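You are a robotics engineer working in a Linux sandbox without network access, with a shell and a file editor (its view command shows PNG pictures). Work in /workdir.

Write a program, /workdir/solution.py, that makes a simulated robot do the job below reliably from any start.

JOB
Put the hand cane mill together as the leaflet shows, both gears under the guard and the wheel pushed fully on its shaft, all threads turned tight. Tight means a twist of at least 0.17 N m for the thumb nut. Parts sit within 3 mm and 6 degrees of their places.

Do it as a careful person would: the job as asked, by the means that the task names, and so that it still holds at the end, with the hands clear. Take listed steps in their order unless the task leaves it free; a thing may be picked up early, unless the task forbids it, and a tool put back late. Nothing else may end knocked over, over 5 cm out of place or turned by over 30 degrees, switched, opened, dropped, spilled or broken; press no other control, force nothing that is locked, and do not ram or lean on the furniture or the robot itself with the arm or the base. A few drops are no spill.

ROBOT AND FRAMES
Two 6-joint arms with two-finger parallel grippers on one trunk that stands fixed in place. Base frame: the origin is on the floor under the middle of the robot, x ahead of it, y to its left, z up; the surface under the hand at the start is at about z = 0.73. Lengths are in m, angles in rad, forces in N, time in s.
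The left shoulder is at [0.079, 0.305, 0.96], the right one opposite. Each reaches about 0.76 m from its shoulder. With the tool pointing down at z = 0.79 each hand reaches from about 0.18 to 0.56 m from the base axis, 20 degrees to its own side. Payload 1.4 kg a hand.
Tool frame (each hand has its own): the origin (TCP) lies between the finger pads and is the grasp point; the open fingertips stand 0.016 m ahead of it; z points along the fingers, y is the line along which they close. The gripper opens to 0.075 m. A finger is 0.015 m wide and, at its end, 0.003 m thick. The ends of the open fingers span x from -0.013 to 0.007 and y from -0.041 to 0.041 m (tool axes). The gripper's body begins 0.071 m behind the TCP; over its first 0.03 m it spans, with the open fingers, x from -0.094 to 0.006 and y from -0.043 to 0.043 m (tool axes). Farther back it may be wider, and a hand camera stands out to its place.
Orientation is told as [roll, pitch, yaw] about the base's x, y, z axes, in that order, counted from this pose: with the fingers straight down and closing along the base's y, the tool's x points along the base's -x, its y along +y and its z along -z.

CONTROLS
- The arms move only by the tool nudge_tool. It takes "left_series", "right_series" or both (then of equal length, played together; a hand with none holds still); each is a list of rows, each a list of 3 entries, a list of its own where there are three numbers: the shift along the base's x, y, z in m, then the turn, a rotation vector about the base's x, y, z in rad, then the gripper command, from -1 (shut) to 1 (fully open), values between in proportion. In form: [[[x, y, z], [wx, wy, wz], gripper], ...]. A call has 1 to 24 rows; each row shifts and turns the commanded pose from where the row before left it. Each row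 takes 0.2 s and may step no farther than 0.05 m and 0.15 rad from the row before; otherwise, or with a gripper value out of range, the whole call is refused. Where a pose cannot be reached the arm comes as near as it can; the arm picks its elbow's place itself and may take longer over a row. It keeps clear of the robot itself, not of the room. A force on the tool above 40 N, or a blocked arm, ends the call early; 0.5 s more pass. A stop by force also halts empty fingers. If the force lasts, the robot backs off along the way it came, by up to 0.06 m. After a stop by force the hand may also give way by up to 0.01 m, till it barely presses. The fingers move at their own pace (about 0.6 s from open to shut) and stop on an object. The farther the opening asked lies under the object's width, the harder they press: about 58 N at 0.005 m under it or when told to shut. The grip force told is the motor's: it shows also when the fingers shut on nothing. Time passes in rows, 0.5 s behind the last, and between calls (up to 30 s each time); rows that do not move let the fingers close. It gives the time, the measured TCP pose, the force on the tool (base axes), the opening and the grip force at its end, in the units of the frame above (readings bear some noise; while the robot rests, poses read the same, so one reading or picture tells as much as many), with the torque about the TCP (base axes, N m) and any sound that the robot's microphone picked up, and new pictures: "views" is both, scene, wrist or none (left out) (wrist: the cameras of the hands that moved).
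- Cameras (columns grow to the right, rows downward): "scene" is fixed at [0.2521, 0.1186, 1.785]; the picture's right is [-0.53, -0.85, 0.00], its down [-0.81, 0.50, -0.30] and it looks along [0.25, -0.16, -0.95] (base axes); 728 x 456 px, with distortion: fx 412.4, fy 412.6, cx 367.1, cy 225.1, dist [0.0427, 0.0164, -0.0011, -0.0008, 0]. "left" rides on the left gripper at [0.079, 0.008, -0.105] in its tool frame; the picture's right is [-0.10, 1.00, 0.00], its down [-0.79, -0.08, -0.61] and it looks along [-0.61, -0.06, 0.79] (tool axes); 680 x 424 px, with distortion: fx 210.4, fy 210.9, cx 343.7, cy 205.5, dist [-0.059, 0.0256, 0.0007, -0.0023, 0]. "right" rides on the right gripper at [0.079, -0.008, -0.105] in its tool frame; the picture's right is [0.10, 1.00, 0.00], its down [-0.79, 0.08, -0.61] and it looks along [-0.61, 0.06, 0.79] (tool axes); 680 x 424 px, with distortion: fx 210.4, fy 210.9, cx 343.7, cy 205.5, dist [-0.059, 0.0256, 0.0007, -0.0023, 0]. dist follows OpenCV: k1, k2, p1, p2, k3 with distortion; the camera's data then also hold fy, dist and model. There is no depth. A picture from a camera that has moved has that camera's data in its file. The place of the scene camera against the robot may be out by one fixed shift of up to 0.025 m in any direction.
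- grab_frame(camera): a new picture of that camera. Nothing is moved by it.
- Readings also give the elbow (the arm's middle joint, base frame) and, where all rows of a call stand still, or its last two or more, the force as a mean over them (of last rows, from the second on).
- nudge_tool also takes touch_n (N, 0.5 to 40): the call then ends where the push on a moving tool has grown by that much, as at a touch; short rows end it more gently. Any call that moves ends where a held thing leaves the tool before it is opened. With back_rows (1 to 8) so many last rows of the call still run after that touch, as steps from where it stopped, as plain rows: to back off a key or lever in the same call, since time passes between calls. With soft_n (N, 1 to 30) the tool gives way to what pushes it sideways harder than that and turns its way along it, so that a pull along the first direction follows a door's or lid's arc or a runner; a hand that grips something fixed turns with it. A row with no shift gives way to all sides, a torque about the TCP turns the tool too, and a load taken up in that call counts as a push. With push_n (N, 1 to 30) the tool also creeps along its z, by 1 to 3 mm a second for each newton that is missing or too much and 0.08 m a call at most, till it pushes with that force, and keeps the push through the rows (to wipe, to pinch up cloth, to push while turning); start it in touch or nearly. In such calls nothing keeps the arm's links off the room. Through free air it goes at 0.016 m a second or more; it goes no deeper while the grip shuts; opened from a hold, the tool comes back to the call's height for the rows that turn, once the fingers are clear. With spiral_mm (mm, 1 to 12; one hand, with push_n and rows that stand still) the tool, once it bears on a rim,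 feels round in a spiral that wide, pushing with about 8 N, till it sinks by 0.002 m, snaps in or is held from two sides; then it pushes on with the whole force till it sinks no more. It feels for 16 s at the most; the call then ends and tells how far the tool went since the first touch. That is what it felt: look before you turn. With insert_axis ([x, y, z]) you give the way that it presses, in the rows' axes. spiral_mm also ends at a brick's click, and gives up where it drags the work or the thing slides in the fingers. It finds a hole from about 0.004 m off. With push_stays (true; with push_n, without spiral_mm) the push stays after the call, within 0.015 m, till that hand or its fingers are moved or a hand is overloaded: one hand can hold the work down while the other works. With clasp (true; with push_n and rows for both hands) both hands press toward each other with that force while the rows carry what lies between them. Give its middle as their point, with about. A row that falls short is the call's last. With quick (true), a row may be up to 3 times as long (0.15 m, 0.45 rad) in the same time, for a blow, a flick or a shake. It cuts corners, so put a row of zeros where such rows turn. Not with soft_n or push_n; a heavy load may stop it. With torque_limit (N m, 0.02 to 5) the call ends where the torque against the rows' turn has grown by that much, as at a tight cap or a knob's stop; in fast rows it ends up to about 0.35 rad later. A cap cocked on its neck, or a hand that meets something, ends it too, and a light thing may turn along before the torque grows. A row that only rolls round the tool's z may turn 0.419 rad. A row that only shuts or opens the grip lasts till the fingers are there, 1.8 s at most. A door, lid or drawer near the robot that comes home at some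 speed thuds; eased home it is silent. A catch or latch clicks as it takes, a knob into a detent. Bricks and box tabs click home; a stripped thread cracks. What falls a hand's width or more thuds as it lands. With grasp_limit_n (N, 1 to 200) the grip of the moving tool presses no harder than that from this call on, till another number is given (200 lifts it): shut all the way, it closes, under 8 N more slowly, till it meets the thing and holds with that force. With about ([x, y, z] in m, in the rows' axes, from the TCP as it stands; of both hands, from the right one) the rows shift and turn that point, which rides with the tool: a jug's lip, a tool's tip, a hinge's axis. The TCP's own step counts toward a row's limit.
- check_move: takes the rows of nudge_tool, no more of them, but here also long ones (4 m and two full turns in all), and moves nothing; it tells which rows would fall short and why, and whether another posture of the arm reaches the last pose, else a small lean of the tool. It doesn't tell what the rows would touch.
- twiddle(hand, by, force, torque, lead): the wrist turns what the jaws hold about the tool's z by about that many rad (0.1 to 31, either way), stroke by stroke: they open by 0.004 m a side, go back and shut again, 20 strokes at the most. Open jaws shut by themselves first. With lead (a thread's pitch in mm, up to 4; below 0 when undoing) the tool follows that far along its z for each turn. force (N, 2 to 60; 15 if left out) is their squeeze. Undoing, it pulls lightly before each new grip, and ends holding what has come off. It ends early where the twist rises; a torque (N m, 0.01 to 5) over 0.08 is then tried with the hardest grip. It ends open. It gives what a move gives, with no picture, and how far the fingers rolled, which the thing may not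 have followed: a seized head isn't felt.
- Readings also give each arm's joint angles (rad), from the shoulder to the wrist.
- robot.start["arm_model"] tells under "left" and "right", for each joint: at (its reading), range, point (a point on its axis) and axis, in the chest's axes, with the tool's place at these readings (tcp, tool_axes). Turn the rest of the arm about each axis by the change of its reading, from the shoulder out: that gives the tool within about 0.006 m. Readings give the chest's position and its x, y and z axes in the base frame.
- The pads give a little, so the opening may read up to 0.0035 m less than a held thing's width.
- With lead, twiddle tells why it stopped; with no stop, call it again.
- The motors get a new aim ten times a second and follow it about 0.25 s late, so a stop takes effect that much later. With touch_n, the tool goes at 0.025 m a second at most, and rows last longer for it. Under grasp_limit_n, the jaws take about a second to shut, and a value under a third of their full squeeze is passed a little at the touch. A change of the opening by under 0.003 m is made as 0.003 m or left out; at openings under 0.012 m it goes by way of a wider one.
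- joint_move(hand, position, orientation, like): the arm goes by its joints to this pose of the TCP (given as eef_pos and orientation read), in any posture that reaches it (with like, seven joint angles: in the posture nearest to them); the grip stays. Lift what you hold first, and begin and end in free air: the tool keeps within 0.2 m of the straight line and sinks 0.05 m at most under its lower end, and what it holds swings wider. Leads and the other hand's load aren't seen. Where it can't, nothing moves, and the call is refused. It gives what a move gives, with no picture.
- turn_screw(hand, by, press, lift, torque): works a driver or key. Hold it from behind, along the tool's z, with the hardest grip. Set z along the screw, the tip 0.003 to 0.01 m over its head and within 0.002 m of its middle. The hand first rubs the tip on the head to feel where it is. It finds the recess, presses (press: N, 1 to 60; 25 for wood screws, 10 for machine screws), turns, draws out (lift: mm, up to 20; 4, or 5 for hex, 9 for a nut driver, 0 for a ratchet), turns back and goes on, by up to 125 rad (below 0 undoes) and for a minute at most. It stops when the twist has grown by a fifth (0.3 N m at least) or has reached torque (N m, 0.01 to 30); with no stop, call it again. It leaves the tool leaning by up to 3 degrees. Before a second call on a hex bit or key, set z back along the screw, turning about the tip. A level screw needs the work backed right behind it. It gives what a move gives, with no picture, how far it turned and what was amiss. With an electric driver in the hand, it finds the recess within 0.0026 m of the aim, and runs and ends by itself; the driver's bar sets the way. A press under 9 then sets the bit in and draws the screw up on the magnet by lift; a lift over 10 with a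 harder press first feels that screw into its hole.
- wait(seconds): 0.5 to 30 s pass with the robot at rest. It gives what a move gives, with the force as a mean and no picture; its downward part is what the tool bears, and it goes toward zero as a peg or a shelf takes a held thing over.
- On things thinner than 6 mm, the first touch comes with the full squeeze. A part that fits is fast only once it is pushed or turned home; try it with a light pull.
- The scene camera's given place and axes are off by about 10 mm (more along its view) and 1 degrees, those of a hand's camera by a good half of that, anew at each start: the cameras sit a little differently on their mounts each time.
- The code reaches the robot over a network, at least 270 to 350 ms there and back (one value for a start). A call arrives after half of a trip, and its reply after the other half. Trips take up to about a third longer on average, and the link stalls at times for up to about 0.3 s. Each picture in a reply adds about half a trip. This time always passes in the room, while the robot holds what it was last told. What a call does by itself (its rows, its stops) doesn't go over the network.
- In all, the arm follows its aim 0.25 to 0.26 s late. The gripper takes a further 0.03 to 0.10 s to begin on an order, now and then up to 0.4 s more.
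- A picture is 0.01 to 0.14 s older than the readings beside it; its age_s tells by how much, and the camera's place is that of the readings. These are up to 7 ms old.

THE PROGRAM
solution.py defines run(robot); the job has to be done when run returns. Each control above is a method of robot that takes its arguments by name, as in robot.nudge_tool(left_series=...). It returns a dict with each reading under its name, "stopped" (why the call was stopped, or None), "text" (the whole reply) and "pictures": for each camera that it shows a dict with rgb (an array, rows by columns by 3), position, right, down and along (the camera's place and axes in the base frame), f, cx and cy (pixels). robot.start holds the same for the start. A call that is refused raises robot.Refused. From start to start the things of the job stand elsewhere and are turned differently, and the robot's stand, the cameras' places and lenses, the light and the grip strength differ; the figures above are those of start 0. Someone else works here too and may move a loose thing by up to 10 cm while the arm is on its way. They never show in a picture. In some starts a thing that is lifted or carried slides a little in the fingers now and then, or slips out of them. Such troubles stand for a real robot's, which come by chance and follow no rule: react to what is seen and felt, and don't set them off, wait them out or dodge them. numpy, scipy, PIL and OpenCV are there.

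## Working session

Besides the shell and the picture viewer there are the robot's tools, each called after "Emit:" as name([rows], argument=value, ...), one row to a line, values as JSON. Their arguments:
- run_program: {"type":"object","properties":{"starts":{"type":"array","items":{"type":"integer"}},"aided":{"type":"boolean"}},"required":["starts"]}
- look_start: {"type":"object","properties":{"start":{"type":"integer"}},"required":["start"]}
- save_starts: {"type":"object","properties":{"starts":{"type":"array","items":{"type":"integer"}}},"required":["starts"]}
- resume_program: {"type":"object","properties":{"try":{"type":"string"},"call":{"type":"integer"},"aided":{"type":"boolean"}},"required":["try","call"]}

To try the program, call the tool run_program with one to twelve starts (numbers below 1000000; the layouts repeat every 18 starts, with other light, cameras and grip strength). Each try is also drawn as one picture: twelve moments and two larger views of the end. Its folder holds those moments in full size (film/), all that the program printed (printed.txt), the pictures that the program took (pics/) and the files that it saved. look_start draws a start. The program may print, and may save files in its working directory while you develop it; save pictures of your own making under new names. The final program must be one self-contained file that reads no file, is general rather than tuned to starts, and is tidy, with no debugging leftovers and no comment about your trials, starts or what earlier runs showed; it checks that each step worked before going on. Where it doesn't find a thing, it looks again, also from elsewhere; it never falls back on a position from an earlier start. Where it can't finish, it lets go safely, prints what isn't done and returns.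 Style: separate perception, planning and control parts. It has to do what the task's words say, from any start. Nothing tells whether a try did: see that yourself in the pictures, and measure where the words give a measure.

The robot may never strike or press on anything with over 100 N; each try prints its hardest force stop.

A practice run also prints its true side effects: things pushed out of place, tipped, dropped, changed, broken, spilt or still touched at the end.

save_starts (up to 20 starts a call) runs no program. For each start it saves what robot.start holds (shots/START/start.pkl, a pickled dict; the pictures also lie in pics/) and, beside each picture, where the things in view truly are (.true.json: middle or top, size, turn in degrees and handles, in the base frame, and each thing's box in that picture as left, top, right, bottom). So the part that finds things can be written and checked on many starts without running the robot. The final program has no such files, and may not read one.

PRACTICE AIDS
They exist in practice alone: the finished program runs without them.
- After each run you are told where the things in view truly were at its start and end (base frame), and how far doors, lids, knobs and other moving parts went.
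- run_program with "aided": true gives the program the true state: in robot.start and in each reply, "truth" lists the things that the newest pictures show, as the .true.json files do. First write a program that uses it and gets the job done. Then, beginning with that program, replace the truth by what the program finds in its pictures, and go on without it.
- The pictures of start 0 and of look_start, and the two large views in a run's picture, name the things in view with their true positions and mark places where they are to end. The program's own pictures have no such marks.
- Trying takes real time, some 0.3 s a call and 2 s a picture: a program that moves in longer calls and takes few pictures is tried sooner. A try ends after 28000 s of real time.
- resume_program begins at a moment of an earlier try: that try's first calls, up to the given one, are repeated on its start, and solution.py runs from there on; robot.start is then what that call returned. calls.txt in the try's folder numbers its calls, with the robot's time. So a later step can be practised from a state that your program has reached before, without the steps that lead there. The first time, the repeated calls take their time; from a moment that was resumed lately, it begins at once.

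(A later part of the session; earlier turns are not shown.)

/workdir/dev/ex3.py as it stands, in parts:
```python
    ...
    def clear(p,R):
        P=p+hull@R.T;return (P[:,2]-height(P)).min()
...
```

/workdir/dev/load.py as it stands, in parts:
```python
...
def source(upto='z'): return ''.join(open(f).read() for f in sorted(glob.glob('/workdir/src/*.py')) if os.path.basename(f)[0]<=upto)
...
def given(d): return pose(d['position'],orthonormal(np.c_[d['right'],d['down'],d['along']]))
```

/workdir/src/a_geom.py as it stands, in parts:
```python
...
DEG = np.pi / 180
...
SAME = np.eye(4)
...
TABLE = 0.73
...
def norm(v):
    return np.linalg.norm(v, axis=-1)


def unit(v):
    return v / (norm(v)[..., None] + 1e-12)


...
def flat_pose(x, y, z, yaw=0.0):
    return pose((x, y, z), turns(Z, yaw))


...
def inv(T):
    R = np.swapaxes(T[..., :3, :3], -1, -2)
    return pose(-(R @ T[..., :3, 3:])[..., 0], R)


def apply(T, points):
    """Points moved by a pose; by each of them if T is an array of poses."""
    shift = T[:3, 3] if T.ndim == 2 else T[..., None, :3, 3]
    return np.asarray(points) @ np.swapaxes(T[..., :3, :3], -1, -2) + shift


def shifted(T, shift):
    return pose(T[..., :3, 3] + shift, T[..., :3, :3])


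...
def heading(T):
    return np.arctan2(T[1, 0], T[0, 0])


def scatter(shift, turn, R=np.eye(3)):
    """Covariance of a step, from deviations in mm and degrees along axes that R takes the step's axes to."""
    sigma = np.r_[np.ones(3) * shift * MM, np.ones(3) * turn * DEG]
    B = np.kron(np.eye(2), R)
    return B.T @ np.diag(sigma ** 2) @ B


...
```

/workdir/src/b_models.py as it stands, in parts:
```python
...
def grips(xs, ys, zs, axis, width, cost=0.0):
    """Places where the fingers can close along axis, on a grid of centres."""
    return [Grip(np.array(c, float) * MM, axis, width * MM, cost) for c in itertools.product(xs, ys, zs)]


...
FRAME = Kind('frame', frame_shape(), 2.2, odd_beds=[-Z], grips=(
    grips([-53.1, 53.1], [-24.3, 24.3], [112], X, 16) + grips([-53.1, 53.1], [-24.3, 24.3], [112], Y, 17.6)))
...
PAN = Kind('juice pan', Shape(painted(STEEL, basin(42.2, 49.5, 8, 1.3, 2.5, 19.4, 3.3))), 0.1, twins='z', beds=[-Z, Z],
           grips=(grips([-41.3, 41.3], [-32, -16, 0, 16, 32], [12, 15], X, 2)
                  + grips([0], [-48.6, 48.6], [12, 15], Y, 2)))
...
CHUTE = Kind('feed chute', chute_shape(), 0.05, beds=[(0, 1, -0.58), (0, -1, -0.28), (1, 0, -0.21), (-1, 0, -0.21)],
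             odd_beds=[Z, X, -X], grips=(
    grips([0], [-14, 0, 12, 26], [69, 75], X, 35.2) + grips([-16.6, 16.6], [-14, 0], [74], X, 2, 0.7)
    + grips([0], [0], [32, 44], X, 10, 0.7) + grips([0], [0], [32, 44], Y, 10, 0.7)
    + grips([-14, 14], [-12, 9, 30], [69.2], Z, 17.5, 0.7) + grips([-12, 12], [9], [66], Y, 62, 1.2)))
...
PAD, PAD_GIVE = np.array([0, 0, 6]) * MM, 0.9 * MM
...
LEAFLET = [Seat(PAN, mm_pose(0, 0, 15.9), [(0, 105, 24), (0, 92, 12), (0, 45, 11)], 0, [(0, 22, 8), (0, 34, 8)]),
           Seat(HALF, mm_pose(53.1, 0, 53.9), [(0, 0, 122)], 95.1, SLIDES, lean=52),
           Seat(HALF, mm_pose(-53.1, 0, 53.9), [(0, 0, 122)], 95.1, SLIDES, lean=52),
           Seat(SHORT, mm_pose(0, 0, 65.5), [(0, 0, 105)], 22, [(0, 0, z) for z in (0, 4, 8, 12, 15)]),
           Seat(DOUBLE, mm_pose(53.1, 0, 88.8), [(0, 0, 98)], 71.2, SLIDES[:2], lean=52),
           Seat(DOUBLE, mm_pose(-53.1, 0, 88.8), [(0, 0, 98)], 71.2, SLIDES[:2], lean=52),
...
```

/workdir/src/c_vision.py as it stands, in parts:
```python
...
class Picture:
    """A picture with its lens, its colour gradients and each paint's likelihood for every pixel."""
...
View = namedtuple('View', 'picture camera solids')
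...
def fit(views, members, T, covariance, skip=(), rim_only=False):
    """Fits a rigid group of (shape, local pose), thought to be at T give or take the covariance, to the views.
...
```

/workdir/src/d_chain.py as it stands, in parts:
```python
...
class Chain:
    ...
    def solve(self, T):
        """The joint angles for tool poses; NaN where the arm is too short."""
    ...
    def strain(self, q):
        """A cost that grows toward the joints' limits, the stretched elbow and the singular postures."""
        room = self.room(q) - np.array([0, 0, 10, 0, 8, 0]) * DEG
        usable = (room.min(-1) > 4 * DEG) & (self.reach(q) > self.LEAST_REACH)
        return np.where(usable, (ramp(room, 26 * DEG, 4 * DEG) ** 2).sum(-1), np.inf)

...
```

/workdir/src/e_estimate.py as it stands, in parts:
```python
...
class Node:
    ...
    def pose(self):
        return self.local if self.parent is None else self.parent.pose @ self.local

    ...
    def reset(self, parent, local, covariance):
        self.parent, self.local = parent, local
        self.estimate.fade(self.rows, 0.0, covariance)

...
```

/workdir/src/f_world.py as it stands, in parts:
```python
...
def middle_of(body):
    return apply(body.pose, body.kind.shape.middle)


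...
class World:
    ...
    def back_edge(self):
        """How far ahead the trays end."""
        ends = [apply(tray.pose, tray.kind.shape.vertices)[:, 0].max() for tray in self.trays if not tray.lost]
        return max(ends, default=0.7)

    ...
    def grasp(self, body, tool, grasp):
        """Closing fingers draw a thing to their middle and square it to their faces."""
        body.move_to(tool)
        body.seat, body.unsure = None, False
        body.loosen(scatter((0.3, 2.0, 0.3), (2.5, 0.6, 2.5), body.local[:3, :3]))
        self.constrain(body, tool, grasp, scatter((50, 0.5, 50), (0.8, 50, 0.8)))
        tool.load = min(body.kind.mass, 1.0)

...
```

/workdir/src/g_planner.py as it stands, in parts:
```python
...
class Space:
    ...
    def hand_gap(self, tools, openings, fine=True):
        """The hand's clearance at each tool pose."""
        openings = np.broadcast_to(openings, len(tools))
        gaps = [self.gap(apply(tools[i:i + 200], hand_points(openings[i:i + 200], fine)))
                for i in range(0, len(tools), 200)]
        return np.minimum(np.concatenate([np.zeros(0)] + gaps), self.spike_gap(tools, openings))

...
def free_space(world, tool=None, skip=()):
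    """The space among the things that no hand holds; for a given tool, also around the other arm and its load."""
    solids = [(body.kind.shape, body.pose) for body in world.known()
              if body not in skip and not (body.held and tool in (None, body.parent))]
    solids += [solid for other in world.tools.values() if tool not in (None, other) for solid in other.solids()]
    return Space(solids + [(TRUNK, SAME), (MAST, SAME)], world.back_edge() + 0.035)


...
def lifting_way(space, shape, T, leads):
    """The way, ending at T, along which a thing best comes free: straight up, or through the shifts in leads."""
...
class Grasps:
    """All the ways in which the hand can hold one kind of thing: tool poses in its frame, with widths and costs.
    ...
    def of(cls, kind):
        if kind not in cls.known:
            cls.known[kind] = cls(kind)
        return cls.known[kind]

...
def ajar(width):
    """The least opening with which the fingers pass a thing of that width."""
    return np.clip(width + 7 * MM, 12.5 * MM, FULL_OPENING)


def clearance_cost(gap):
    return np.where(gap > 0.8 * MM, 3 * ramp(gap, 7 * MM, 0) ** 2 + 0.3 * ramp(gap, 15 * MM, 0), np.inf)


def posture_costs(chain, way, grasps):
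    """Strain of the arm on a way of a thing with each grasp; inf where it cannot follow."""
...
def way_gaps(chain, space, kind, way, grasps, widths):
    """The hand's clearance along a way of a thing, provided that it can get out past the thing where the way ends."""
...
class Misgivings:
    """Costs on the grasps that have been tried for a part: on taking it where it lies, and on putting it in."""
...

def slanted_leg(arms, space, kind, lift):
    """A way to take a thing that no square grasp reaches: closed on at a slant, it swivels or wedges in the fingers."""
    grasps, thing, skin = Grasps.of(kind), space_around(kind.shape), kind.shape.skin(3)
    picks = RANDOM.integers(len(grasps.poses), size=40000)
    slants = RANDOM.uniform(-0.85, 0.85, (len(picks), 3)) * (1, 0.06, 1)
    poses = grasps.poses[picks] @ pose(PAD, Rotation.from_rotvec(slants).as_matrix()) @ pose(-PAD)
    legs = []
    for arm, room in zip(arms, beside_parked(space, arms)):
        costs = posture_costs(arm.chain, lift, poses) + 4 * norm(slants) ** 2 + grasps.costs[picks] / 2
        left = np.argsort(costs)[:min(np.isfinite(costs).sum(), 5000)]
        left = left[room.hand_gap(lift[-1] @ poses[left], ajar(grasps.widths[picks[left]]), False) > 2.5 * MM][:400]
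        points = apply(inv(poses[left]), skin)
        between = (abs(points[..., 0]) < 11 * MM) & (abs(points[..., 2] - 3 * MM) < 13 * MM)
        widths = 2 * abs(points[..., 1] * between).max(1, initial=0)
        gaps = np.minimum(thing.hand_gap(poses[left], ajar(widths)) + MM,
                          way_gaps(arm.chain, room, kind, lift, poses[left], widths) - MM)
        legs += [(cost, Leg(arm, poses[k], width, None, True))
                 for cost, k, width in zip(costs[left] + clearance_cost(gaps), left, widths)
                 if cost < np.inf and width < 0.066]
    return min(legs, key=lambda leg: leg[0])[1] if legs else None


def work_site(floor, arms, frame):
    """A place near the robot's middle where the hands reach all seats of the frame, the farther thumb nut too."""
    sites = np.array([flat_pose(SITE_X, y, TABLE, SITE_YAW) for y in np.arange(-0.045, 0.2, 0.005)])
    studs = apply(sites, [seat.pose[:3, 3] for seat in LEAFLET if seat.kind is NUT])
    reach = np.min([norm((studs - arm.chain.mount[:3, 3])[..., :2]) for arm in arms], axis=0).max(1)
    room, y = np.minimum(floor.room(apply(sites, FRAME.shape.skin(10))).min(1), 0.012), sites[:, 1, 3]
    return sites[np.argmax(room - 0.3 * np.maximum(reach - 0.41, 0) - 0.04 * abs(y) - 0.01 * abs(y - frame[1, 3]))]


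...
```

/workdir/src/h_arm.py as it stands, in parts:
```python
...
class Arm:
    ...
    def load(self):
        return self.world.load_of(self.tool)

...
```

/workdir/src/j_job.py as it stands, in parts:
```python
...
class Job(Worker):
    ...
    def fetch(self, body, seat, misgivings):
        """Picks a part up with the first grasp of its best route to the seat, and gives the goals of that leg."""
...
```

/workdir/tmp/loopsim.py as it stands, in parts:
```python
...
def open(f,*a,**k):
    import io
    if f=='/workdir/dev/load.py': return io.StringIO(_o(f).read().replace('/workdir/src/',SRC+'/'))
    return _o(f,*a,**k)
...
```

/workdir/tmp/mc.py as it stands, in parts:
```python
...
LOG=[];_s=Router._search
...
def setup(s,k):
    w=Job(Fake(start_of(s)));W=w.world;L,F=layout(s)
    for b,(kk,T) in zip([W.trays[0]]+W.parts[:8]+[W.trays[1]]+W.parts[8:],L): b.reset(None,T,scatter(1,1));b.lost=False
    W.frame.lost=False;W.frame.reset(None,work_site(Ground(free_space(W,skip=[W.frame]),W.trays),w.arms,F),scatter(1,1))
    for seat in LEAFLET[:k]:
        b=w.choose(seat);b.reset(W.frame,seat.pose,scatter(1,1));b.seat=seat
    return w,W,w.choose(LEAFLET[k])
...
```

View /workdir/tmp/a.png

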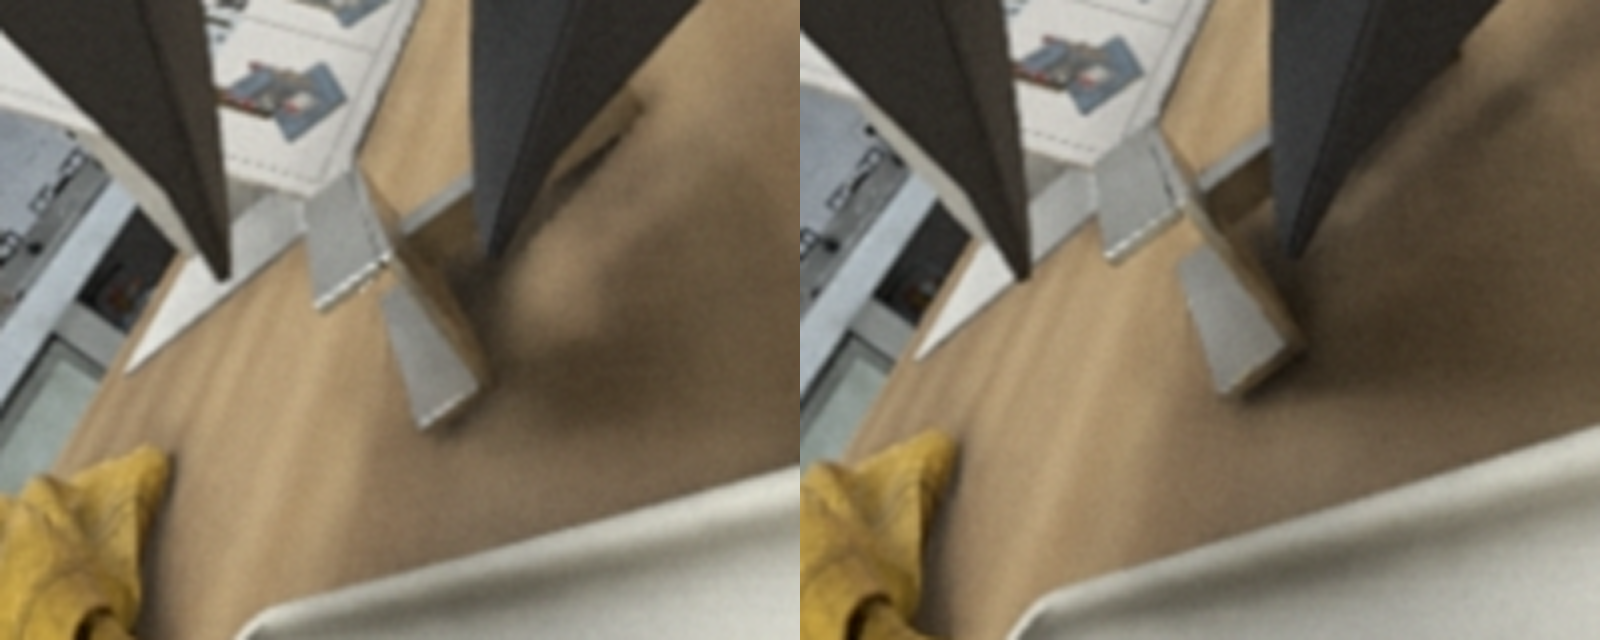

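```bash
cd /workdir; sed -n 151,157p src/b_models.py; grep -n "^def grips" -A8 src/b_models.py; sed -n 236,262p src/g_planner.py; cat src/d_chain.py | sed -n 1,94p | grep -n "def strain" -B12 -A12; cat > tmp/ch.py <<'E'
import sys;sys.argv=['x','0','0']
exec(open('/workdir/tmp/mc.py').read().split("if __name__")[0])
k=12;seat=LEAFLET[k];print(seat.kind.name)
def show(w,b,m):
    got=[];w.pick=lambda b,leg,lift:got.append(leg);LOG.clear();t=time.time()
    try:
        w.fetch(b,seat,m);l=got[0];T=b.pose@l.grasp
        print(l.arm.side,'w',round(l.width*1e3,1),'slant',l.slanted,'grasp at',apply(l.grasp,PAD)*1e3,'y',l.grasp[:3,1],'z',l.grasp[:3,2],'world',T[:3,3],T[:3,2],[(a,round(float(c),1)) for a,c in LOG],round(time.time()-t))
    except Trouble as e: print(e);b.lost=False
w,W,b=setup(15,k);print('middle',middle_of(b),'back',W.back_edge(),'stem tip',b.pose[:3,3],'up',b.pose[2,:3]);m=Misgivings(CHUTE)
show(w,b,m)
G=Grasps.of(CHUTE);sp=free_space(W,skip=[b]);lift=lifting_way(sp,CHUTE.shape,b.pose,np.zeros((0,3)))
def options(b):
    lift=lifting_way(sp,CHUTE.shape,b.pose,np.zeros((0,3)))
    c=posture_costs(w.arms[0].chain,lift,G.poses);ok=np.flatnonzero(np.isfinite(c))
    g=way_gaps(w.arms[0].chain,sp,CHUTE,lift,G.poses[ok],G.widths[ok]) if len(ok) else c[ok]
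    tot=c[ok]+clearance_cost(g)+G.costs[ok]/2
    for wd in sorted(set(G.widths[ok].round(4))):
        s=G.widths[ok].round(4)==wd;print('   width',wd,'reachable',s.sum(),'free',np.isfinite(tot[s]).sum(),'best gap',g[s].max().round(4),'best cost',tot[s].min().round(2))
options(b)
for bed in CHUTE.beds[2:]:
    P=flat_pose(0,0,TABLE,0)@bed;d=P[:3,2];P=flat_pose(0,0,0,np.arctan2(-.33,.95)-np.arctan2(d[1],d[0]))@P
    P=shifted(P,np.r_[(np.array([.759,.133])-apply(P,CHUTE.shape.middle)[:2]),0]);b.reset(None,P,scatter(1,1));print('middle',middle_of(b),'tip',P[:3,3],'heading',heading(P)/DEG)
    options(b);show(w,b,Misgivings(CHUTE))
E
python tmp/ch.py
```

```text
CHUTE = Kind('feed chute', chute_shape(), 0.05, beds=[(0, 1, -0.58), (0, -1, -0.28), (1, 0, -0.21), (-1, 0, -0.21)],
             odd_beds=[Z, X, -X], grips=(
    grips([0], [-14, 0, 12, 26], [69, 75], X, 35.2) + grips([-16.6, 16.6], [-14, 0], [74], X, 2, 0.7)
    + grips([0], [0], [32, 44], X, 10, 0.7) + grips([0], [0], [32, 44], Y, 10, 0.7)
    + grips([-14, 14], [-12, 9, 30], [69.2], Z, 17.5, 0.7) + grips([-12, 12], [9], [66], Y, 62, 1.2)))
WHEEL = Kind('hand wheel', wheel_shape(), 0.25, beds=[-Z], odd_beds=[(-0.4, 0, 0.9)], grips=(
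    round_grips([(0, 0, 18), (0, 0, 20.5)], Z, 25) + round_grips([(52.1, 0, 45)], Z, 17.6, 2.5)))
90:def grips(xs, ys, zs, axis, width, cost=0.0):
91-    """Places where the fingers can close along axis, on a grid of centres."""
92-    return [Grip(np.array(c, float) * MM, axis, width * MM, cost) for c in itertools.product(xs, ys, zs)]
93-
94-
95-def round_grips(centres, spin, width, cost=0.0, shallow=0.0):
96-    """Places where the fingers can close on a round body from any side."""
97-    across = X if spin[0] == 0 else Y
98-    return [Grip(np.array(c, float) * MM, turns(spin, a) @ across, width * MM, cost, shallow * MM)
SITE_X, SITE_YAW = 0.345, -41 * DEG


class Grasps:
    """All the ways in which the hand can hold one kind of thing: tool poses in its frame, with widths and costs.

    They are sorted into families: grasps that are the same but for a symmetry of the thing.
    """
    known = {}

    @classmethod
    def of(cls, kind):
        if kind not in cls.known:
            cls.known[kind] = cls(kind)
        return cls.known[kind]

    def __init__(self, kind):
        around = turns(Y, np.arange(0, 360, 6) * DEG)
        around = np.concatenate([around, HALF_TURNS['z'] @ around])
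        R = np.concatenate([aligning(Y, grip.axis) @ around for grip in kind.grips])
        centres, _, widths, costs, shallow = (np.repeat(np.array(v), len(around), axis=0) for v in zip(*kind.grips))
        poses = pose(centres - R @ PAD - shallow[:, None] * R[..., 2], R)
        keep = np.flatnonzero(space_around(kind.shape).hand_gap(poses, ajar(widths), False) > 0.8 * MM)
        family = self._families(kind, poses[keep])
        keep = keep[np.argsort(family)]
        self.family = np.unique(np.sort(family), return_inverse=True)[1]
        self.starts = np.flatnonzero(np.diff(self.family, prepend=-1))
65-                         np.pi / 2 + np.arcsin(np.clip(R[..., 1, 2], -1, 1)),
66-                         np.arctan2(-R[..., 1, 0], R[..., 1, 1])], axis=-1)
67-
68-    def room(self, q):
69-        """How far each joint is from its nearer limit."""
70-        return np.nan_to_num(np.minimum(q - self.low, self.high - q), nan=-1)
71-
72-    def reach(self, q):
73-        """How far out from the base's axis the wrist is."""
74-        pitches = np.cumsum(q[..., 1:4], axis=-1) - (0, self.kink, 0)
75-        return self.shoulder + np.sin(pitches) @ (self.upper, self.fore, self.drop)
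76-
77:    def strain(self, q):
78-        """A cost that grows toward the joints' limits, the stretched elbow and the singular postures."""
79-        room = self.room(q) - np.array([0, 0, 10, 0, 8, 0]) * DEG
80-        usable = (room.min(-1) > 4 * DEG) & (self.reach(q) > self.LEAST_REACH)
81-        return np.where(usable, (ramp(room, 26 * DEG, 4 * DEG) ** 2).sum(-1), np.inf)
82-
83-    def jacobian(self, q):
84-        """The tool's step, in its own axes, for a turn of each joint."""
85-        T = self.tool(q + np.vstack([np.zeros(6), 1e-5 * np.eye(6)]))
86-        return np.array([step_between(T[0], t) for t in T[1:]]).T / 1e-5
87-
88-    def gravity(self, q, load):
89-        """The torque of the arm's own weight, and of a load at the tool, about each joint."""
feed chute
middle [0.72 0.16 0.73] back 0.7721441175232787 stem tip [0.69 0.13 0.72] up [-0.98  0.    0.2 ]
there is no way to bring the feed chute to its seat
   width 0.01 reachable 22 free 0 best gap -0.0603 best cost inf
   width 0.0175 reachable 4 free 0 best gap -0.0398 best cost inf
   width 0.0352 reachable 33 free 0 best gap -0.054 best cost inf
middle [0.76 0.13 0.74] tip [0.72 0.14 0.73] heading -19.15561244543967
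   width 0.01 reachable 13 free 0 best gap -0.0288 best cost inf
   width 0.062 reachable 3 free 0 best gap -0.0519 best cost inf
there is no way to bring the feed chute to its seat
middle [0.76 0.13 0.74] tip [0.73 0.15 0.73] heading 160.84438755456034
   width 0.01 reachable 12 free 0 best gap -0.0409 best cost inf
   width 0.062 reachable 3 free 0 best gap -0.0519 best cost inf
there is no way to bring the feed chute to its seat
```

```bash
cd /workdir; python - <<'E'
s=open('/workdir/tmp/ch.py').read()
s=s[:s.index("options(b)\nfor bed")].replace("show(w,b,m)\nG=","G=")
s+='''
b0=b.pose.copy()
for dx in (0,-.004,.004):
  for bed in CHUTE.beds[2:]:
    P=flat_pose(0,0,TABLE,0)@bed;d=P[:3,2];P=flat_pose(0,0,0,32*DEG-np.arctan2(d[1],d[0]))@P
    P=shifted(P,np.r_[(np.array([.718+dx,.157])-apply(P,CHUTE.shape.middle)[:2]),0]);b.reset(None,P,scatter(1,1));print('middle',middle_of(b)*1e3,'tip',P[:3,3]*1e3,'heading',heading(P)/DEG,P[2,:3],b0[2,:3])
    if not dx: options(b)
    show(w,b,Misgivings(CHUTE))
'''
open('/workdir/tmp/ch.py','w').write(s)
E
python tmp/ch.py; cat runs/045_start177/pics/1210_left.json; echo; for r in 042_start123 043_start141; do echo $r; cat runs/$r/printed.txt; done; sed -n 1,64p src/d_chain.py
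```

```text
feed chute
middle [0.72 0.16 0.73] back 0.7721441175232787 stem tip [0.69 0.13 0.72] up [-0.98  0.    0.2 ]
middle [718.   157.   742.85] tip [690.39 129.13 734.89] heading 32.0 [-0.98  0.    0.2 ] [-0.98  0.    0.2 ]
   width 0.01 reachable 28 free 0 best gap -0.0457 best cost inf
   width 0.0175 reachable 8 free 0 best gap -0.0268 best cost inf
   width 0.0352 reachable 49 free 0 best gap -0.0399 best cost inf
   width 0.062 reachable 2 free 0 best gap -0.0519 best cost inf
left w 30.4 slant True grasp at [-14.   30.   69.2] y [-0.38  0.14  0.91] z [ 0.65 -0.66  0.37] world [0.72 0.19 0.77] [ 0.77 -0.29 -0.57] [('', inf), ('', inf)] 1
middle [718.   157.   742.85] tip [680.85 144.4  734.89] heading -148.0 [0.98 0.   0.2 ] [-0.98  0.    0.2 ]
   width 0.002 reachable 15 free 0 best gap -0.0226 best cost inf
   width 0.01 reachable 38 free 0 best gap -0.0409 best cost inf
   width 0.0175 reachable 7 free 0 best gap -0.0268 best cost inf
   width 0.0352 reachable 60 free 0 best gap -0.0399 best cost inf
   width 0.062 reachable 2 free 0 best gap -0.0519 best cost inf
left w 36.6 slant True grasp at [14.   9.  69.2] y [ 0.22 -0.47  0.86] z [-0.71  0.53  0.47] world [0.74 0.17 0.77] [ 0.79 -0.13 -0.6 ] [('', inf), ('', inf)] 1
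middle [714.   157.   742.85] tip [686.39 129.13 734.89] heading 32.0 [-0.98  0.    0.2 ] [-0.98  0.    0.2 ]
left w 26.0 slant True grasp at [-14.   30.   69.2] y [-0.3   0.11  0.95] z [ 0.77 -0.57  0.3 ] world [0.72 0.19 0.77] [ 0.68 -0.24 -0.69] [('', inf), ('', inf)] 1
middle [714.   157.   742.85] tip [676.85 144.4  734.89] heading -148.0 [0.98 0.   0.2 ] [-0.98  0.    0.2 ]
left w 27.8 slant True grasp at [14.   9.  69.2] y [ 0.08 -0.24  0.97] z [-0.68  0.7   0.23] world [0.73 0.17 0.77] [ 0.68 -0.4  -0.62] [('', inf), ('', inf)] 1
middle [722.   157.   742.85] tip [694.39 129.13 734.89] heading 32.0 [-0.98  0.    0.2 ] [-0.98  0.    0.2 ]
left w 36.6 slant True grasp at [-14.   30.   69.2] y [ 0.46  0.27 -0.85] z [ 0.85 -0.41  0.33] world [0.73 0.19 0.77] [ 0.64 -0.09 -0.77] [('', inf), ('', inf)] 1
middle [722.   157.   742.85] tip [684.85 144.4  734.89] heading -148.0 [0.98 0.   0.2 ] [-0.98  0.    0.2 ]
left w 30.1 slant True grasp at [14.  30.  69.2] y [ 0.4  -0.11  0.91] z [-0.65  0.66  0.37] world [0.75 0.16 0.77] [ 0.77 -0.3  -0.56] [('', inf), ('', inf)] 1
{"position": [0.6483, 0.283, 0.7982], "right": [0.6368, 0.2284, 0.7365], "down": [-0.4637, -0.6497, 0.6024], "along": [0.616, -0.7251, -0.3078], "f": 210.4, "cx": 343.7, "cy": 205.5, "fy": 210.9, "dist": [-0.059, 0.0256, 0.0007, -0.0023, 0], "model": "radial", "age_s": 0.048}
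042_start123
Trying again: a move ended early (stopped in row 4 (right hand): the held thing left the tool; the commanded pose is now the measured one).
Trying again: a move ended early (stopped in row 5 (left hand): the held thing left the tool; the commanded pose is now the measured one).
The mill is put together.
043_start141
Trying again: the juice pan is not where it was.
Trying again: the fingers did not close well on the juice pan.
Trying again: the juice pan is not where it was.
Trying again: the juice pan is not in the hand as it was.
Trying again: a move ended early (stopped in row 6 (right hand): the held thing left the tool; the commanded pose is now the measured one).
The mill is put together.


# ======================================================================================
# Kinematics
# ======================================================================================
class Chain:
    """One arm: a turning base, three pitch joints, and a wrist that swings sideways and rolls."""
    JOINTS = [0, 1, 3, 4, 5, 6]
    LEAST_REACH = 0.08

    def __init__(self, model, chest):
        self.mirrored = model['axis'][0][2] > 0
        at, points = self.posture(model['at']), np.array(model['point'])[self.JOINTS]
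        self.limits = np.sort([self.posture(limits) for limits in np.transpose(model['range'])], axis=0)
        self.base = self.mount = chest @ pose(np.r_[points[0, :2], points[1, 2]])
        self.shoulder = norm(points[1, :2] - points[0, :2])
        self.upper, self.fore = norm(points[2] - points[1]), norm(points[3] - points[2])
        outward = turns(Z, -at[0]) @ X
        forearm = points[3] - points[2]
        self.kink = at[1] + at[2] - np.arctan2(forearm @ outward, forearm[2])
        pitch = at[1:4].sum()
        down = outward * np.sin(pitch) + Z * np.cos(pitch)
        self.drop = (points[4] - points[3]) @ down
        self.tcp = np.array(model['tool_axes']) @ (model['tcp'] - points[3] - self.drop * down)
        self.limits[0, 2] = self.kink + 10 * DEG
        self.gauge = self.solve(pose(self.mount[:3, 3] + (0.41, 0, -0.12), TOOL_DOWN))
        self.adjust(np.zeros(6))

    def adjust(self, offsets):
        """Allows for joints that are off their readings. In the gauge posture the tool's place reads rightly."""
        self.low, self.high = self.limits + offsets
        self.shift = (self.tool(self.gauge) - self.tool(self.gauge + offsets))[:3, 3]
        self.base = shifted(self.mount, self.shift)

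    def posture(self, readings):
        """The joint angles, counted alike for both arms."""
        q = np.array(readings)[self.JOINTS]
        return q * [-1, 1, 1, 1, -1, -1] + [0, 0, 0, 0, np.pi, 0] if self.mirrored else q

    def links(self, q):
        """Poses of the upper arm, the forearm, the wrist and the tool; q may be an array of postures."""
        q = np.moveaxis(q, -1, 0)
        T = self.base @ pose(R=turns(Z, -q[0])) @ pose(X * self.shoulder, turns(Y, q[1]))
        fore = T @ pose(Z * self.upper, turns(Y, q[2] - self.kink))
        wrist = fore @ pose(Z * self.fore, turns(Y, q[3] + self.kink))
        tool = wrist @ pose(Z * self.drop, turns(X, np.pi / 2 - q[4]) @ turns(Z, -q[5])) @ pose(self.tcp)
        return T, fore, wrist, tool

    def tool(self, q):
        return self.links(q)[3]

    def solve(self, T):
        """The joint angles for tool poses; NaN where the arm is too short."""
        T = inv(self.base) @ T
        wrist = T[..., :3, 3] - T[..., :3, :3] @ self.tcp
        azimuth = np.arctan2(wrist[..., 1], wrist[..., 0])
        R = turns(Z, -azimuth) @ T[..., :3, :3]
        pitch = np.arctan2(R[..., 0, 2], R[..., 2, 2]) % (2 * np.pi)
        out = norm(wrist[..., :2]) - self.shoulder - self.drop * np.sin(pitch)
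        up = wrist[..., 2] - self.drop * np.cos(pitch)
        cosine = (out ** 2 + up ** 2 - self.upper ** 2 - self.fore ** 2) / (2 * self.upper * self.fore)
        bend = np.arccos(np.where(abs(cosine) <= 1, cosine, np.nan))
        lift = np.arctan2(out, up) - np.arctan2(self.fore * np.sin(bend), self.upper + self.fore * np.cos(bend))
        return np.stack([-azimuth, lift, bend + self.kink, pitch - lift - bend - self.kink,
```

```bash
cd /workdir; cat > tmp/ch2.py <<'E'
import sys;sys.argv=['x','0','0']
exec(open('/workdir/tmp/mc.py').read().split("if __name__")[0])
k=12;seat=LEAFLET[k]
CHUTE.grips=CHUTE.grips+grips([0],[0],[14,22],X,10,.7)+grips([0],[0],[14,22],Y,10,.7)
import inspect
src=source();a=src.index('def slanted_leg');s=src[a:src.index('def work_site')].replace("return min(legs, key=lambda leg: leg[0])[1] if legs else None","return sorted(legs,key=lambda l:l[0])");exec(s)
print('PAD',PAD)
w,W,b=setup(15,k);sp=free_space(W,skip=[b])
for (x,y,az,bi) in ((.718,.157,32,2),(.759,.133,-19,2),(.759,.133,-19,3)):
    P=flat_pose(0,0,TABLE,0)@CHUTE.beds[bi];d=P[:3,2];P=flat_pose(0,0,0,az*DEG-np.arctan2(d[1],d[0]))@P
    P=shifted(P,np.r_[(np.array([x,y])-apply(P,CHUTE.shape.middle)[:2]),0]);b.reset(None,P,scatter(1,1));print('middle',middle_of(b)*1e3,'tip',P[:3,3]*1e3,heading(P)/DEG)
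    lift=lifting_way(sp,CHUTE.shape,b.pose,np.zeros((0,3)));seen=Counter()
    for c,l in slanted_leg(w.arms,sp,CHUTE,lift):
        key=tuple((apply(l.grasp,PAD)*1e3).round())
        seen[key]+=1
        if seen[key]==1: T=b.pose@l.grasp;print('  %.1f'%c,l.arm.side,'w',round(l.width*1e3,1),np.array(key),'y',l.grasp[:3,1],'world y',T[:3,1],'z',T[:3,2],'strain',w.arms[0].chain.strain(w.arms[0].chain.solve(T)).round(1),'gap',sp.hand_gap(T[None],ajar(l.width))*1e3)
    print(seen.values())
E
python tmp/ch2.py
```

```text
PAD [0.   0.   0.01]
middle [718.   157.   742.85] tip [690.39 129.13 734.89] 32.0
  3.5 left w 27.6 [-14.  30.  69.] y [-0.34 -0.03  0.94] world y [0.74 0.42 0.53] z [ 0.65 -0.25 -0.71] strain 0.8 gap [4.85]
  4.7 left w 56.3 [-14.   9.  69.] y [0.15 0.73 0.67] world y [ 0.2   0.98 -0.01] z [ 0.79 -0.17 -0.59] strain 0.6 gap [6.36]
dict_values([10, 3])
middle [759.   133.   742.85] tip [719.97 136.92 734.89] -19.0
dict_values([])
middle [759.   133.   742.85] tip [725.83 153.94 734.89] 161.00000000000003
dict_values([])
```

```bash
cd /workdir; cat > tmp/pan.py <<'E'
exec(open('/workdir/dev/load.py').read())
def data_of(run,n):
    d=json.load(open(f'/workdir/runs/{run}/pics/{n}.json'));d['rgb']=cv2.imread(f'/workdir/runs/{run}/pics/{n}.png')[...,::-1].copy();return d
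run=sys.argv[1];F=flat_pose(float(sys.argv[2]),float(sys.argv[3]),TABLE,-41*DEG);lo,hi=int(sys.argv[4]),int(sys.argv[5]);P=F@LEAFLET[0].pose
for f in sorted(glob.glob(f'/workdir/runs/{run}/pics/*t.json'),key=lambda f:int(os.path.basename(f).split('_')[0])):
    n=os.path.basename(f)[:-5];d=json.load(open(f));q=apply(inv(given(d)),P[:3,3])
    if not(lo<=int(n.split('_')[0])<=hi and norm(q)<.3 and unit(q)[2]>.6): continue
    d=data_of(run,n);pic=Picture(d);v=View(pic,given(d),[])
    b=max((fit([v],[(FRAME.shape,SAME)],F,scatter(10,3)) for k in range(2)),key=merit)
    if b.score<.4: continue
    b=fit([v],[(FRAME.shape,SAME)],b.pose,scatter(1,.5));v=View(pic,F@inv(b.pose)@v.camera,[(1,FRAME.shape,F)])
    p=max((fit([v],[(PAN.shape,SAME)],P,scatter((2,4,.3),(.3,.3,1.5))) for k in range(2)),key=merit)
    if p.count: print(n,'frame %.2f pan %.2f %d'%(b.score,p.score,p.count),(inv(P)@p.pose)[:3,3]*1e3,'eye',apply(inv(F),v.camera[:3,3]),flush=True)
E
(timeout 60 python tmp/pan.py 045_start163 .35 .084 100 330 > tmp/y1.txt & timeout 60 python tmp/pan.py 045_start163 .35 .084 330 520 > tmp/y2.txt; wait); cat tmp/y1.txt tmp/y2.txt; sed -n 215,219p src/b_models.py; grep -n "def frame_shape" -A22 src/b_models.py
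```

```text
106_left frame 0.59 pan 0.30 190 [1.16 1.28 0.06] eye [-0.11  0.15  0.1 ]
117_left frame 0.47 pan 0.30 146 [ 3.66 -2.92  0.01] eye [-0.11  0.09  0.1 ]
121_left frame 0.52 pan 0.35 162 [ 2.18 -2.79  0.6 ] eye [-0.11  0.09  0.14]
148_left frame 0.49 pan 0.60 190 [-1.92 -1.23  0.11] eye [0.01 0.17 0.14]
169_right frame 0.63 pan 0.65 121 [-3.72 -0.33  0.19] eye [ 0.06 -0.15  0.2 ]
173_right frame 0.62 pan 0.69 157 [-4.23  0.45  0.2 ] eye [ 0.06 -0.15  0.18]
189_right frame 0.58 pan 0.70 248 [-2.59 -2.42  0.83] eye [ 0.06 -0.15  0.09]
194_right frame 0.61 pan 0.64 183 [-2.43 -1.28  0.61] eye [ 0.06 -0.19  0.13]
200_left frame 0.60 pan 0.78 297 [-2.17 -0.88  0.35] eye [ 0.01 -0.03  0.24]
220_left frame 0.57 pan 0.79 171 [-2.4  -3.08 -0.33] eye [-0.04  0.13  0.22]
227_left frame 0.56 pan 0.80 196 [-2.19 -3.48 -0.41] eye [-0.04  0.13  0.19]
233_left frame 0.55 pan 0.79 200 [-2.17 -3.54 -0.42] eye [-0.04  0.13  0.19]
237_left frame 0.55 pan 0.79 204 [-2.28 -3.54 -0.45] eye [-0.04  0.13  0.19]
252_left frame 0.58 pan 0.65 358 [-1.97 -1.18  0.01] eye [-0.04  0.13  0.11]
256_left frame 0.58 pan 0.70 209 [-2.17 -3.39 -0.48] eye [-0.04  0.13  0.19]
259_left frame 0.49 pan 0.71 127 [-3.51 -1.41 -0.03] eye [-0.08 -0.    0.24]
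279_left frame 0.48 pan 0.75 189 [-1.94 -2.15  0.21] eye [-0.11  0.06  0.19]
287_left frame 0.42 pan 0.67 139 [-0.7  -0.77  0.32] eye [-0.11  0.06  0.11]
292_left frame 0.43 pan 0.64 136 [ 0.73 -0.56 -0.48] eye [-0.11  0.06  0.11]
297_left frame 0.43 pan 0.69 139 [-0.8  -0.98  1.04] eye [-0.11  0.06  0.11]
312_left frame 0.50 pan 0.58 98 [-0.27 -0.27  0.33] eye [-0.14  0.12  0.12]
330_right frame 0.50 pan 0.55 171 [-4.29 -1.01  0.43] eye [ 0.06 -0.12  0.28]
330_right frame 0.49 pan 0.56 172 [-3.63 -1.06  0.54] eye [ 0.06 -0.12  0.28]
336_right frame 0.50 pan 0.56 232 [-2.37 -1.67 -0.04] eye [ 0.06 -0.12  0.25]
341_right frame 0.51 pan 0.56 239 [-3.23 -1.74 -0.18] eye [ 0.06 -0.12  0.25]
346_right frame 0.50 pan 0.56 233 [-2.78 -1.93 -0.15] eye [ 0.06 -0.12  0.25]
361_right frame 0.57 pan 0.58 285 [-2.5  -1.94  0.1 ] eye [ 0.06 -0.12  0.18]
365_right frame 0.54 pan 0.55 259 [-2.13 -1.12  0.43] eye [ 0.06 -0.12  0.22]
370_left frame 0.52 pan 0.61 275 [-1.02 -1.29  0.01] eye [-0.05  0.03  0.24]
395_left frame 0.45 pan 0.61 195 [-2.92 -1.24 -0.  ] eye [-0.04  0.06  0.29]
398_left frame 0.46 pan 0.61 196 [-2.64 -1.19  0.  ] eye [-0.04  0.06  0.29]
412_left frame 0.53 pan 0.56 279 [-1.43 -1.71 -0.06] eye [-0.04  0.06  0.21]
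416_left frame 0.54 pan 0.58 224 [-1.93 -1.61 -0.02] eye [-0.04  0.06  0.26]
457_right frame 0.44 pan 0.50 138 [-1.73 -4.43  0.06] eye [-0.12 -0.03  0.23]
474_right frame 0.43 pan 0.52 199 [-2.87 -1.51  0.38] eye [ 0.06 -0.12  0.27]
482_right frame 0.45 pan 0.51 208 [-2.92  2.32  0.32] eye [ 0.06 -0.12  0.24]
487_right frame 0.43 pan 0.57 209 [-2.52 -1.65  0.28] eye [ 0.06 -0.12  0.24]
493_right frame 0.43 pan 0.58 212 [-2.75 -1.52  0.24] eye [ 0.06 -0.12  0.24]
497_right frame 0.43 pan 0.56 209 [-2.65 -1.7   0.31] eye [ 0.06 -0.12  0.24]
502_right frame 0.45 pan 0.53 199 [-2.31 -2.33 -0.05] eye [ 0.06 -0.12  0.23]
506_right frame 0.44 pan 0.56 197 [-3.14 -1.96  0.32] eye [ 0.06 -0.11  0.27]
KNOB, THREAD_PITCH, NUT_TORQUE, STROKE = 21 * MM * Z, 1 * MM, 0.32, np.linspace(1.75, -1.25, 7)
SLIDES = [(0, 0, 0), (0, 0, 6), (0, 0, 12), (0, 0, 18)]
LEAFLET = [Seat(PAN, mm_pose(0, 0, 15.9), [(0, 105, 24), (0, 92, 12), (0, 45, 11)], 0, [(0, 22, 8), (0, 34, 8)]),
           Seat(HALF, mm_pose(53.1, 0, 53.9), [(0, 0, 122)], 95.1, SLIDES, lean=52),
           Seat(HALF, mm_pose(-53.1, 0, 53.9), [(0, 0, 122)], 95.1, SLIDES, lean=52),
12:def frame_shape():
13-    """The rollers lie along x, the wheel goes at +x, the guard at -x and the chute at -y."""
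14-    base = np.vstack([box(-100 + i, 100 - i, -85 + i, 85 - i, 4.7 + j, 15.9 - j)
15-                      for i, j in ((0, 2), (0.15, 1.23), (0.59, 0.59), (1.23, 0.15), (2, 0))])
16-    side = [block(45.2, 61.1, y0, y1, 15.9, 137.2, 1.4, 4.4) for y0, y1 in ((15.5, 33.1), (-33.1, -15.5))]
17-    side += [box(45.2, 61.1, -15.5, 15.5, 15.9, 42.1), box(-30.1, 30.1, 51.7, 55.8, 15.9, 21.9)]
18-    side += [np.array([[x, k * y, z] for x in (49.1, 57.2) for y, z in ((33.1, 15.9), (60, 15.9), (33.1, 85.2))])
19-             for k in (1, -1)]
20-    rest = [box(-12.1, 12.1, -83.2, -59, 15.9, 34), block(-83.7, -64, -27.4, 27.4, 15.9, 29.4, 1.9, 6),
21-            box(-94.4, -90.9, -31, 31, 15.9, 26)]
22-    studs = [lathe([(3, 137.2), (3, 159)], at=(k * 53.1, k * 24, 0), sides=16) for k in (1, -1)]
23-    return Shape(painted(BLUE, [base] + side + [turned(v, np.pi) for v in side] + rest) + painted(STEEL, studs),
24-                 [box(-5.3, 5.3, -76.4, -65.8, 15.9, 34)])
25-
26-
27-def bearing_shape(height, grooves):
28-    h = height / 2
29-    solids = [box(-8.44, 8.44, -14.85, 14.85, -h, h), box(8.44, 11.28, -19.87, 19.87, -h, h),
30-              box(-11.28, -8.44, -19.87, 19.87, -h, h)]
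31-    groove = lathe([(7.57, -11.28), (7.57, 11.28)], axis=0, at=(0, 0, h), arc=(np.pi, 2 * np.pi))
32-    return Shape(painted(BRASS, solids), [groove, turned(groove, np.pi, X)][:grooves])
33-
34-
```

```bash
cd /workdir; grep -n "^def pushing_pose" -A32 src/g_planner.py; grep -n "^def hovering" -A10 src/g_planner.py; sed -n 60,230p src/h_arm.py; cat dev/frameonly.py; cat dev/full.py
```

```text
636:def pushing_pose(arms, space, shape, target, point, direction, across, openings, distance):
637-    """The arm, its hand's pose and its opening that end a push at a point of a thing that has then come to target.
638-
639-    The fingertips stand side by side along across. The first of the openings is liked best.
640-    """
641-    ahead = np.c_[np.cross(across, direction), across, direction]
642-    tilted = turns(across, np.arange(-75, 76, 5) * DEG) @ ahead
643-    R = np.concatenate([tilted, tilted @ HALF_TURNS['z']])
644-    tools = pose(point - R @ FINGERTIP, R)
645-    ends = np.array([tools, shifted(tools, -distance * direction)])
646-    costs = np.array([arm.chain.strain(arm.chain.solve(ends)).max(0)
647-                      + 0.1 * np.nan_to_num(norm(arm.chain.solve(tools) - arm.tool.q)) for arm in arms])
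648-    costs += 2 * (1 - R[:, :, 2] @ unit(direction - Z)) + 0.15 * RANDOM.random(costs.shape)
649-    costs = costs + 0.4 * np.arange(len(openings))[:, None, None]
650-    thing, backs, best = space_around(shape, target), np.arange(0, 14, 0.5) * MM, (np.inf, None, None, None)
651-    for o, a, k in zip(*np.unravel_index(np.argsort(costs, axis=None), costs.shape)):
652-        if costs[o, a, k] >= best[0]:
653-            break
654-        clear = thing.hand_gap(shifted(tools[k], -backs[:, None] * direction), openings[o]) > 0
655-        T = shifted(tools[k], -backs[clear.argmax()] * direction)
656-        gap = space.hand_gap(line(T, -distance * direction, 0.008), openings[o]).min()
657-        if clear.any() and costs[o, a, k] + clearance_cost(gap - MM) < best[0]:
658-            best = costs[o, a, k] + clearance_cost(gap - MM), arms[a], T, openings[o]
659-    return best[1:]
660-
661-
662-def reachable_goal(arm, space, kind, goals, grasp, width):
663-    """A good one of the goals for a thing that is already in the hand, or None."""
664-    costs = np.array([goal.cost + 0.2 * RANDOM.random() + posture_costs(arm.chain, goal.way, grasp[None])[0]
665-                      for goal in goals])
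666-    free = [(np.inf, -1, None)]
667-    for j in np.argsort(costs):
668-        if costs[j] >= min(free)[0] or len(free) > 16:
688:def hovering(chain, T):
689-    """A pose over one that points down. It leans outward, as the wrist may not bend any further."""
690-    outward = unit((T - chain.mount)[:3, 3] * (1, 1, 0))
691-    return pose(T[:3, 3] + 26 * MM * Z, turns(np.cross(outward, Z), 9 * DEG) @ T[:3, :3])
    def force(self):
        return np.array(self.reply[self.side + '_ft_force'])

    @property
    def pressure(self):
        """The force on the tool that its load's weight does not account for."""
        return norm(self.force + 9.81 * self.tool.load * Z)

    @property
    def pressing(self):
        """Whether the tool bears on something, beyond what friction may feign."""
        return self.pressure > 10

    @property
    def emptied(self):
        """Whether the load has slipped out of the fingers."""
        if not self.load:
            return False
        least = min(self.held_width / 2, MM) if self.load.lost else self.held_width / 2
        return self.dropped or self.tool.opening < least

    def restart(self):
        """Goes on from where the arm is, after the robot itself has moved or stopped it."""
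        self.trim = np.zeros(6)
        self.aim = self.aim_for(self.tool.posture)

    def call(self, control, **arguments):
        try:
            self.reply = getattr(self.robot, control)(**arguments)
        except self.robot.Refused as refusal:
            self.restart()
            raise Trouble(f'the robot refused: {refusal}')
        self.world.follow(self.reply)
        return self.reply

    def aim_for(self, posture):
        self.goal = q = self.tool.reading_for(posture)
        torque = self.chain.gravity(q, self.tool.load) - self.chain.gravity(q, 0) if self.tool.load else 0
        return q - torque / self.STIFFNESS + self.trim

    def timing(self, path, pace):
        """When, in rows of at most pace metres, each posture of a path is reached."""
        poses = self.chain.tool(path)
        turn = norm((poses[1:, :3, :3] - poses[:-1, :3, :3]).reshape(-1, 9)) / 2 ** 0.5
        length = np.maximum(norm(np.diff(poses[:, :3, 3], axis=0)) / pace, turn / min(0.13, 8 * pace))
        return np.r_[0, np.cumsum(length + 1e-9)]

    @staticmethod
    def rows(path, time):
        """The path, cut into rows that begin and end gently."""
        share = np.ones(int(time[-1]) + (3 if time[-1] > 1.5 else 1))
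        share[[0, -1]] = 0.35
        return list(np.array([np.interp(np.cumsum(share) / share.sum() * time[-1], time, q) for q in path.T]).T)

    def move(self, stretches, pace, **options):
        """Moves through stretches of true postures, slowing down between them."""
        aims = [self.aim]
        for stretch in stretches:
            path = aims[-1:] + [self.aim_for(q) for q in stretch]
            path = np.vstack(path[:1] + [posture_line(a, b, 0.02)[1:] for a, b in zip(path, path[1:])])
            aims += self.rows(path, self.timing(path, pace))
        play({self: aims[1:] + aims[-1:]}, **options)

    def postures(self, poses):
        postures = self.chain.solve(np.array(poses))
        least = np.minimum(self.chain.room(self.tool.posture) - 2 * DEG, 1 * DEG)
        if (self.chain.room(postures) < least).any() or abs(np.diff(postures, axis=0)).max(initial=0) > 0.7:
            raise Trouble(f'the {self.side} arm cannot reach there')
        return postures

    def glide(self, poses, pace=0.012, **options):
        """Moves the tool along straight lines through the poses."""
        path = []
        for A, B in zip([self.tool.pose] + list(poses), poses):
            step = step_between(A, B)
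            count = int(max(norm(step[:3]) / 0.015, norm(step[3:]) / 0.08)) + 1
            path += [blend(A, B, k / count) for k in range(1, count + 1)]
        self.move([self.postures(path)], pace, **options)

    def travel(self, T):
        """Goes to a tool pose by a way that is clear of everything known."""
        goal, body = self.chain.solve(T), self.load
        load = apply(body.local, body.kind.shape.skin(8)) if body else np.zeros((0, 3))
        path = self.chain.room(goal).min() > 0 and find_path(
            self.chain, free_space(self.world, self.tool), self.tool.posture, goal, self.tool.opening, load)
        if not path:
            raise Trouble(f'the {self.side} arm finds no free way')
        self.trim = np.zeros(6)
        self.move([[q] for q in path[1:]], 0.03)
        if norm(self.lag()) > 4.5 * MM and self.pressure < 6:
            self.restart()
            self.move([[goal]], 0.03)
        self.check_lag((4.5 if self.pressing else 22) * MM)

    def park(self):
        if norm(self.tool.posture - self.tool.home) > 0.15:
            self.travel(self.chain.tool(self.tool.home))

    def lag(self):
        """The shift by which the tool has fallen short of its last goal."""
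        goal, now = self.chain.tool(np.array([self.goal, self.tool.q]))
        return goal[:3, 3] - now[:3, 3]

    def check_lag(self, most=22 * MM):
        """After a move through free air the arm has to be near its goal."""
        twist = norm(step_between(*self.chain.tool(np.array([self.goal, self.tool.q])))[3:])
        if norm(self.lag()) > most or twist > 6 * DEG:
            self.blocked = True
            raise Trouble(f'the {self.side} arm has not got where it was sent')

    def learn(self, gain):
        """Trims the aim by a share of what the last move, made through free air, has fallen short."""
        self.check_lag()
        self.trim = np.clip(self.trim + gain * (self.goal - self.tool.q), -self.MOST_TRIM, self.MOST_TRIM)
        self.goal = self.goal + gain * (self.tool.q - self.goal)

    def miss(self, T, point=(0, 0, 0)):
        """How far a point of the tool is from where it would be at T, with a little added for the turn."""
        return norm(apply(T, point) - apply(self.tool.pose, point)) + 0.03 * norm(step_between(T, self.tool.pose)[3:])

    def settle(self, T, back, tolerance, point=(0, 0, 0), tries=4):
        """Comes to a pose in free air. Each try ends with the same short approach, so friction acts alike in each."""
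        self.leeway = np.zeros(3)
        for _ in range(tries):
            if self.miss(T, point) < tolerance:
                break
            self.move([[q] for q in self.postures([shifted(T, d * MM * back) for d in (5, 3, 1, 0)])], 0.008)
            if self.pressing:
                return self.check_lag(4.5 * MM)
            self.learn(0.9 if self.miss(T, point) > 2 * MM else 0.6)

    def advance(self, start, direction, distance, step, firmness):
        """Goes along a line from start, in steps, till it is held back by firmness; gives how far it got.

        It gives way to a push from the side, as the soft arm would else wedge what it holds against a wall.
        """
        for gone in np.linspace(0, distance, int(np.ceil(distance / step)) + 1)[1:]:
            for _ in range(4):
                self.glide([shifted(start, gone * direction + self.leeway)], pace=0.005)
                push = self.force - self.force @ direction * direction
                self.leeway = self.leeway + 1.5 * MM * ramp(norm(push), 2.5, 10) * unit(push)
                held_back = self.lag() @ direction > firmness or norm(self.force) > 24
                if not held_back or norm(push) < 4.5:
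                    break
            if held_back:
                break
        return (self.tool.pose - start)[:3, 3] @ direction

    def back_out(self, direction, distance):
        """Draws the tool back gently. Tells whether it has come free."""
        self.trim = np.zeros(6)
        self.relax()
        return self.advance(self.tool.pose, direction, max(distance, MM), 6 * MM, 9 * MM) > distance - 9 * MM

    def relax(self):
        """Stops pressing on whatever the tool touches."""
        self.leeway = np.zeros(3)
        self.move([[self.tool.posture]], 0.01)

    def open(self, width, squeeze=200):
        """Moves the fingers to an opening; at 0 they close on what is between them, with squeeze newtons at most."""
        self.grip = grip_for(width)
        play({self: [self.aim]}, grasp_limit_n=squeeze)


def glide_together(arms, grasps, way, pace=0.01):
    """Moves a thing that both hands hold, at the grasps, through a way of close poses."""
    paths = [np.array([arm.aim] + [arm.aim_for(q) for q in arm.postures(way @ grasp)])
             for arm, grasp in zip(arms, grasps)]
    time = np.r_[0, np.cumsum(np.max([np.diff(arm.timing(path, pace)) for arm, path in zip(arms, paths)], axis=0))]
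    play({arm: arm.rows(path, time) for arm, path in zip(arms, paths)})
def run(robot):
    w=begin(robot,Job,None)
    try: w.survey();checkpoint(w,'survey');w.place_frame();checkpoint(w,0)
    except Exception as e: say(traceback.format_exc());print('failed',repr(e))
    finally: end()
RESUME=None
def run(robot):
    w=begin(robot,Job,RESUME)
    try:
        if not RESUME: w.survey();checkpoint(w,'survey');w.place_frame()
        for k,seat in enumerate(LEAFLET):
            if not any(b.seat is seat for b in w.world.parts): checkpoint(w,k);w.install(seat)
        w.review()
    except Exception as e: say(traceback.format_exc());print('failed',repr(e));checkpoint(w,'fail')
    try: w.stand_down();w.look('scene');checkpoint(w,'end')
    except Exception as e: say(traceback.format_exc());print('failed',repr(e))
    finally: print('undone',w.undone());end()
```

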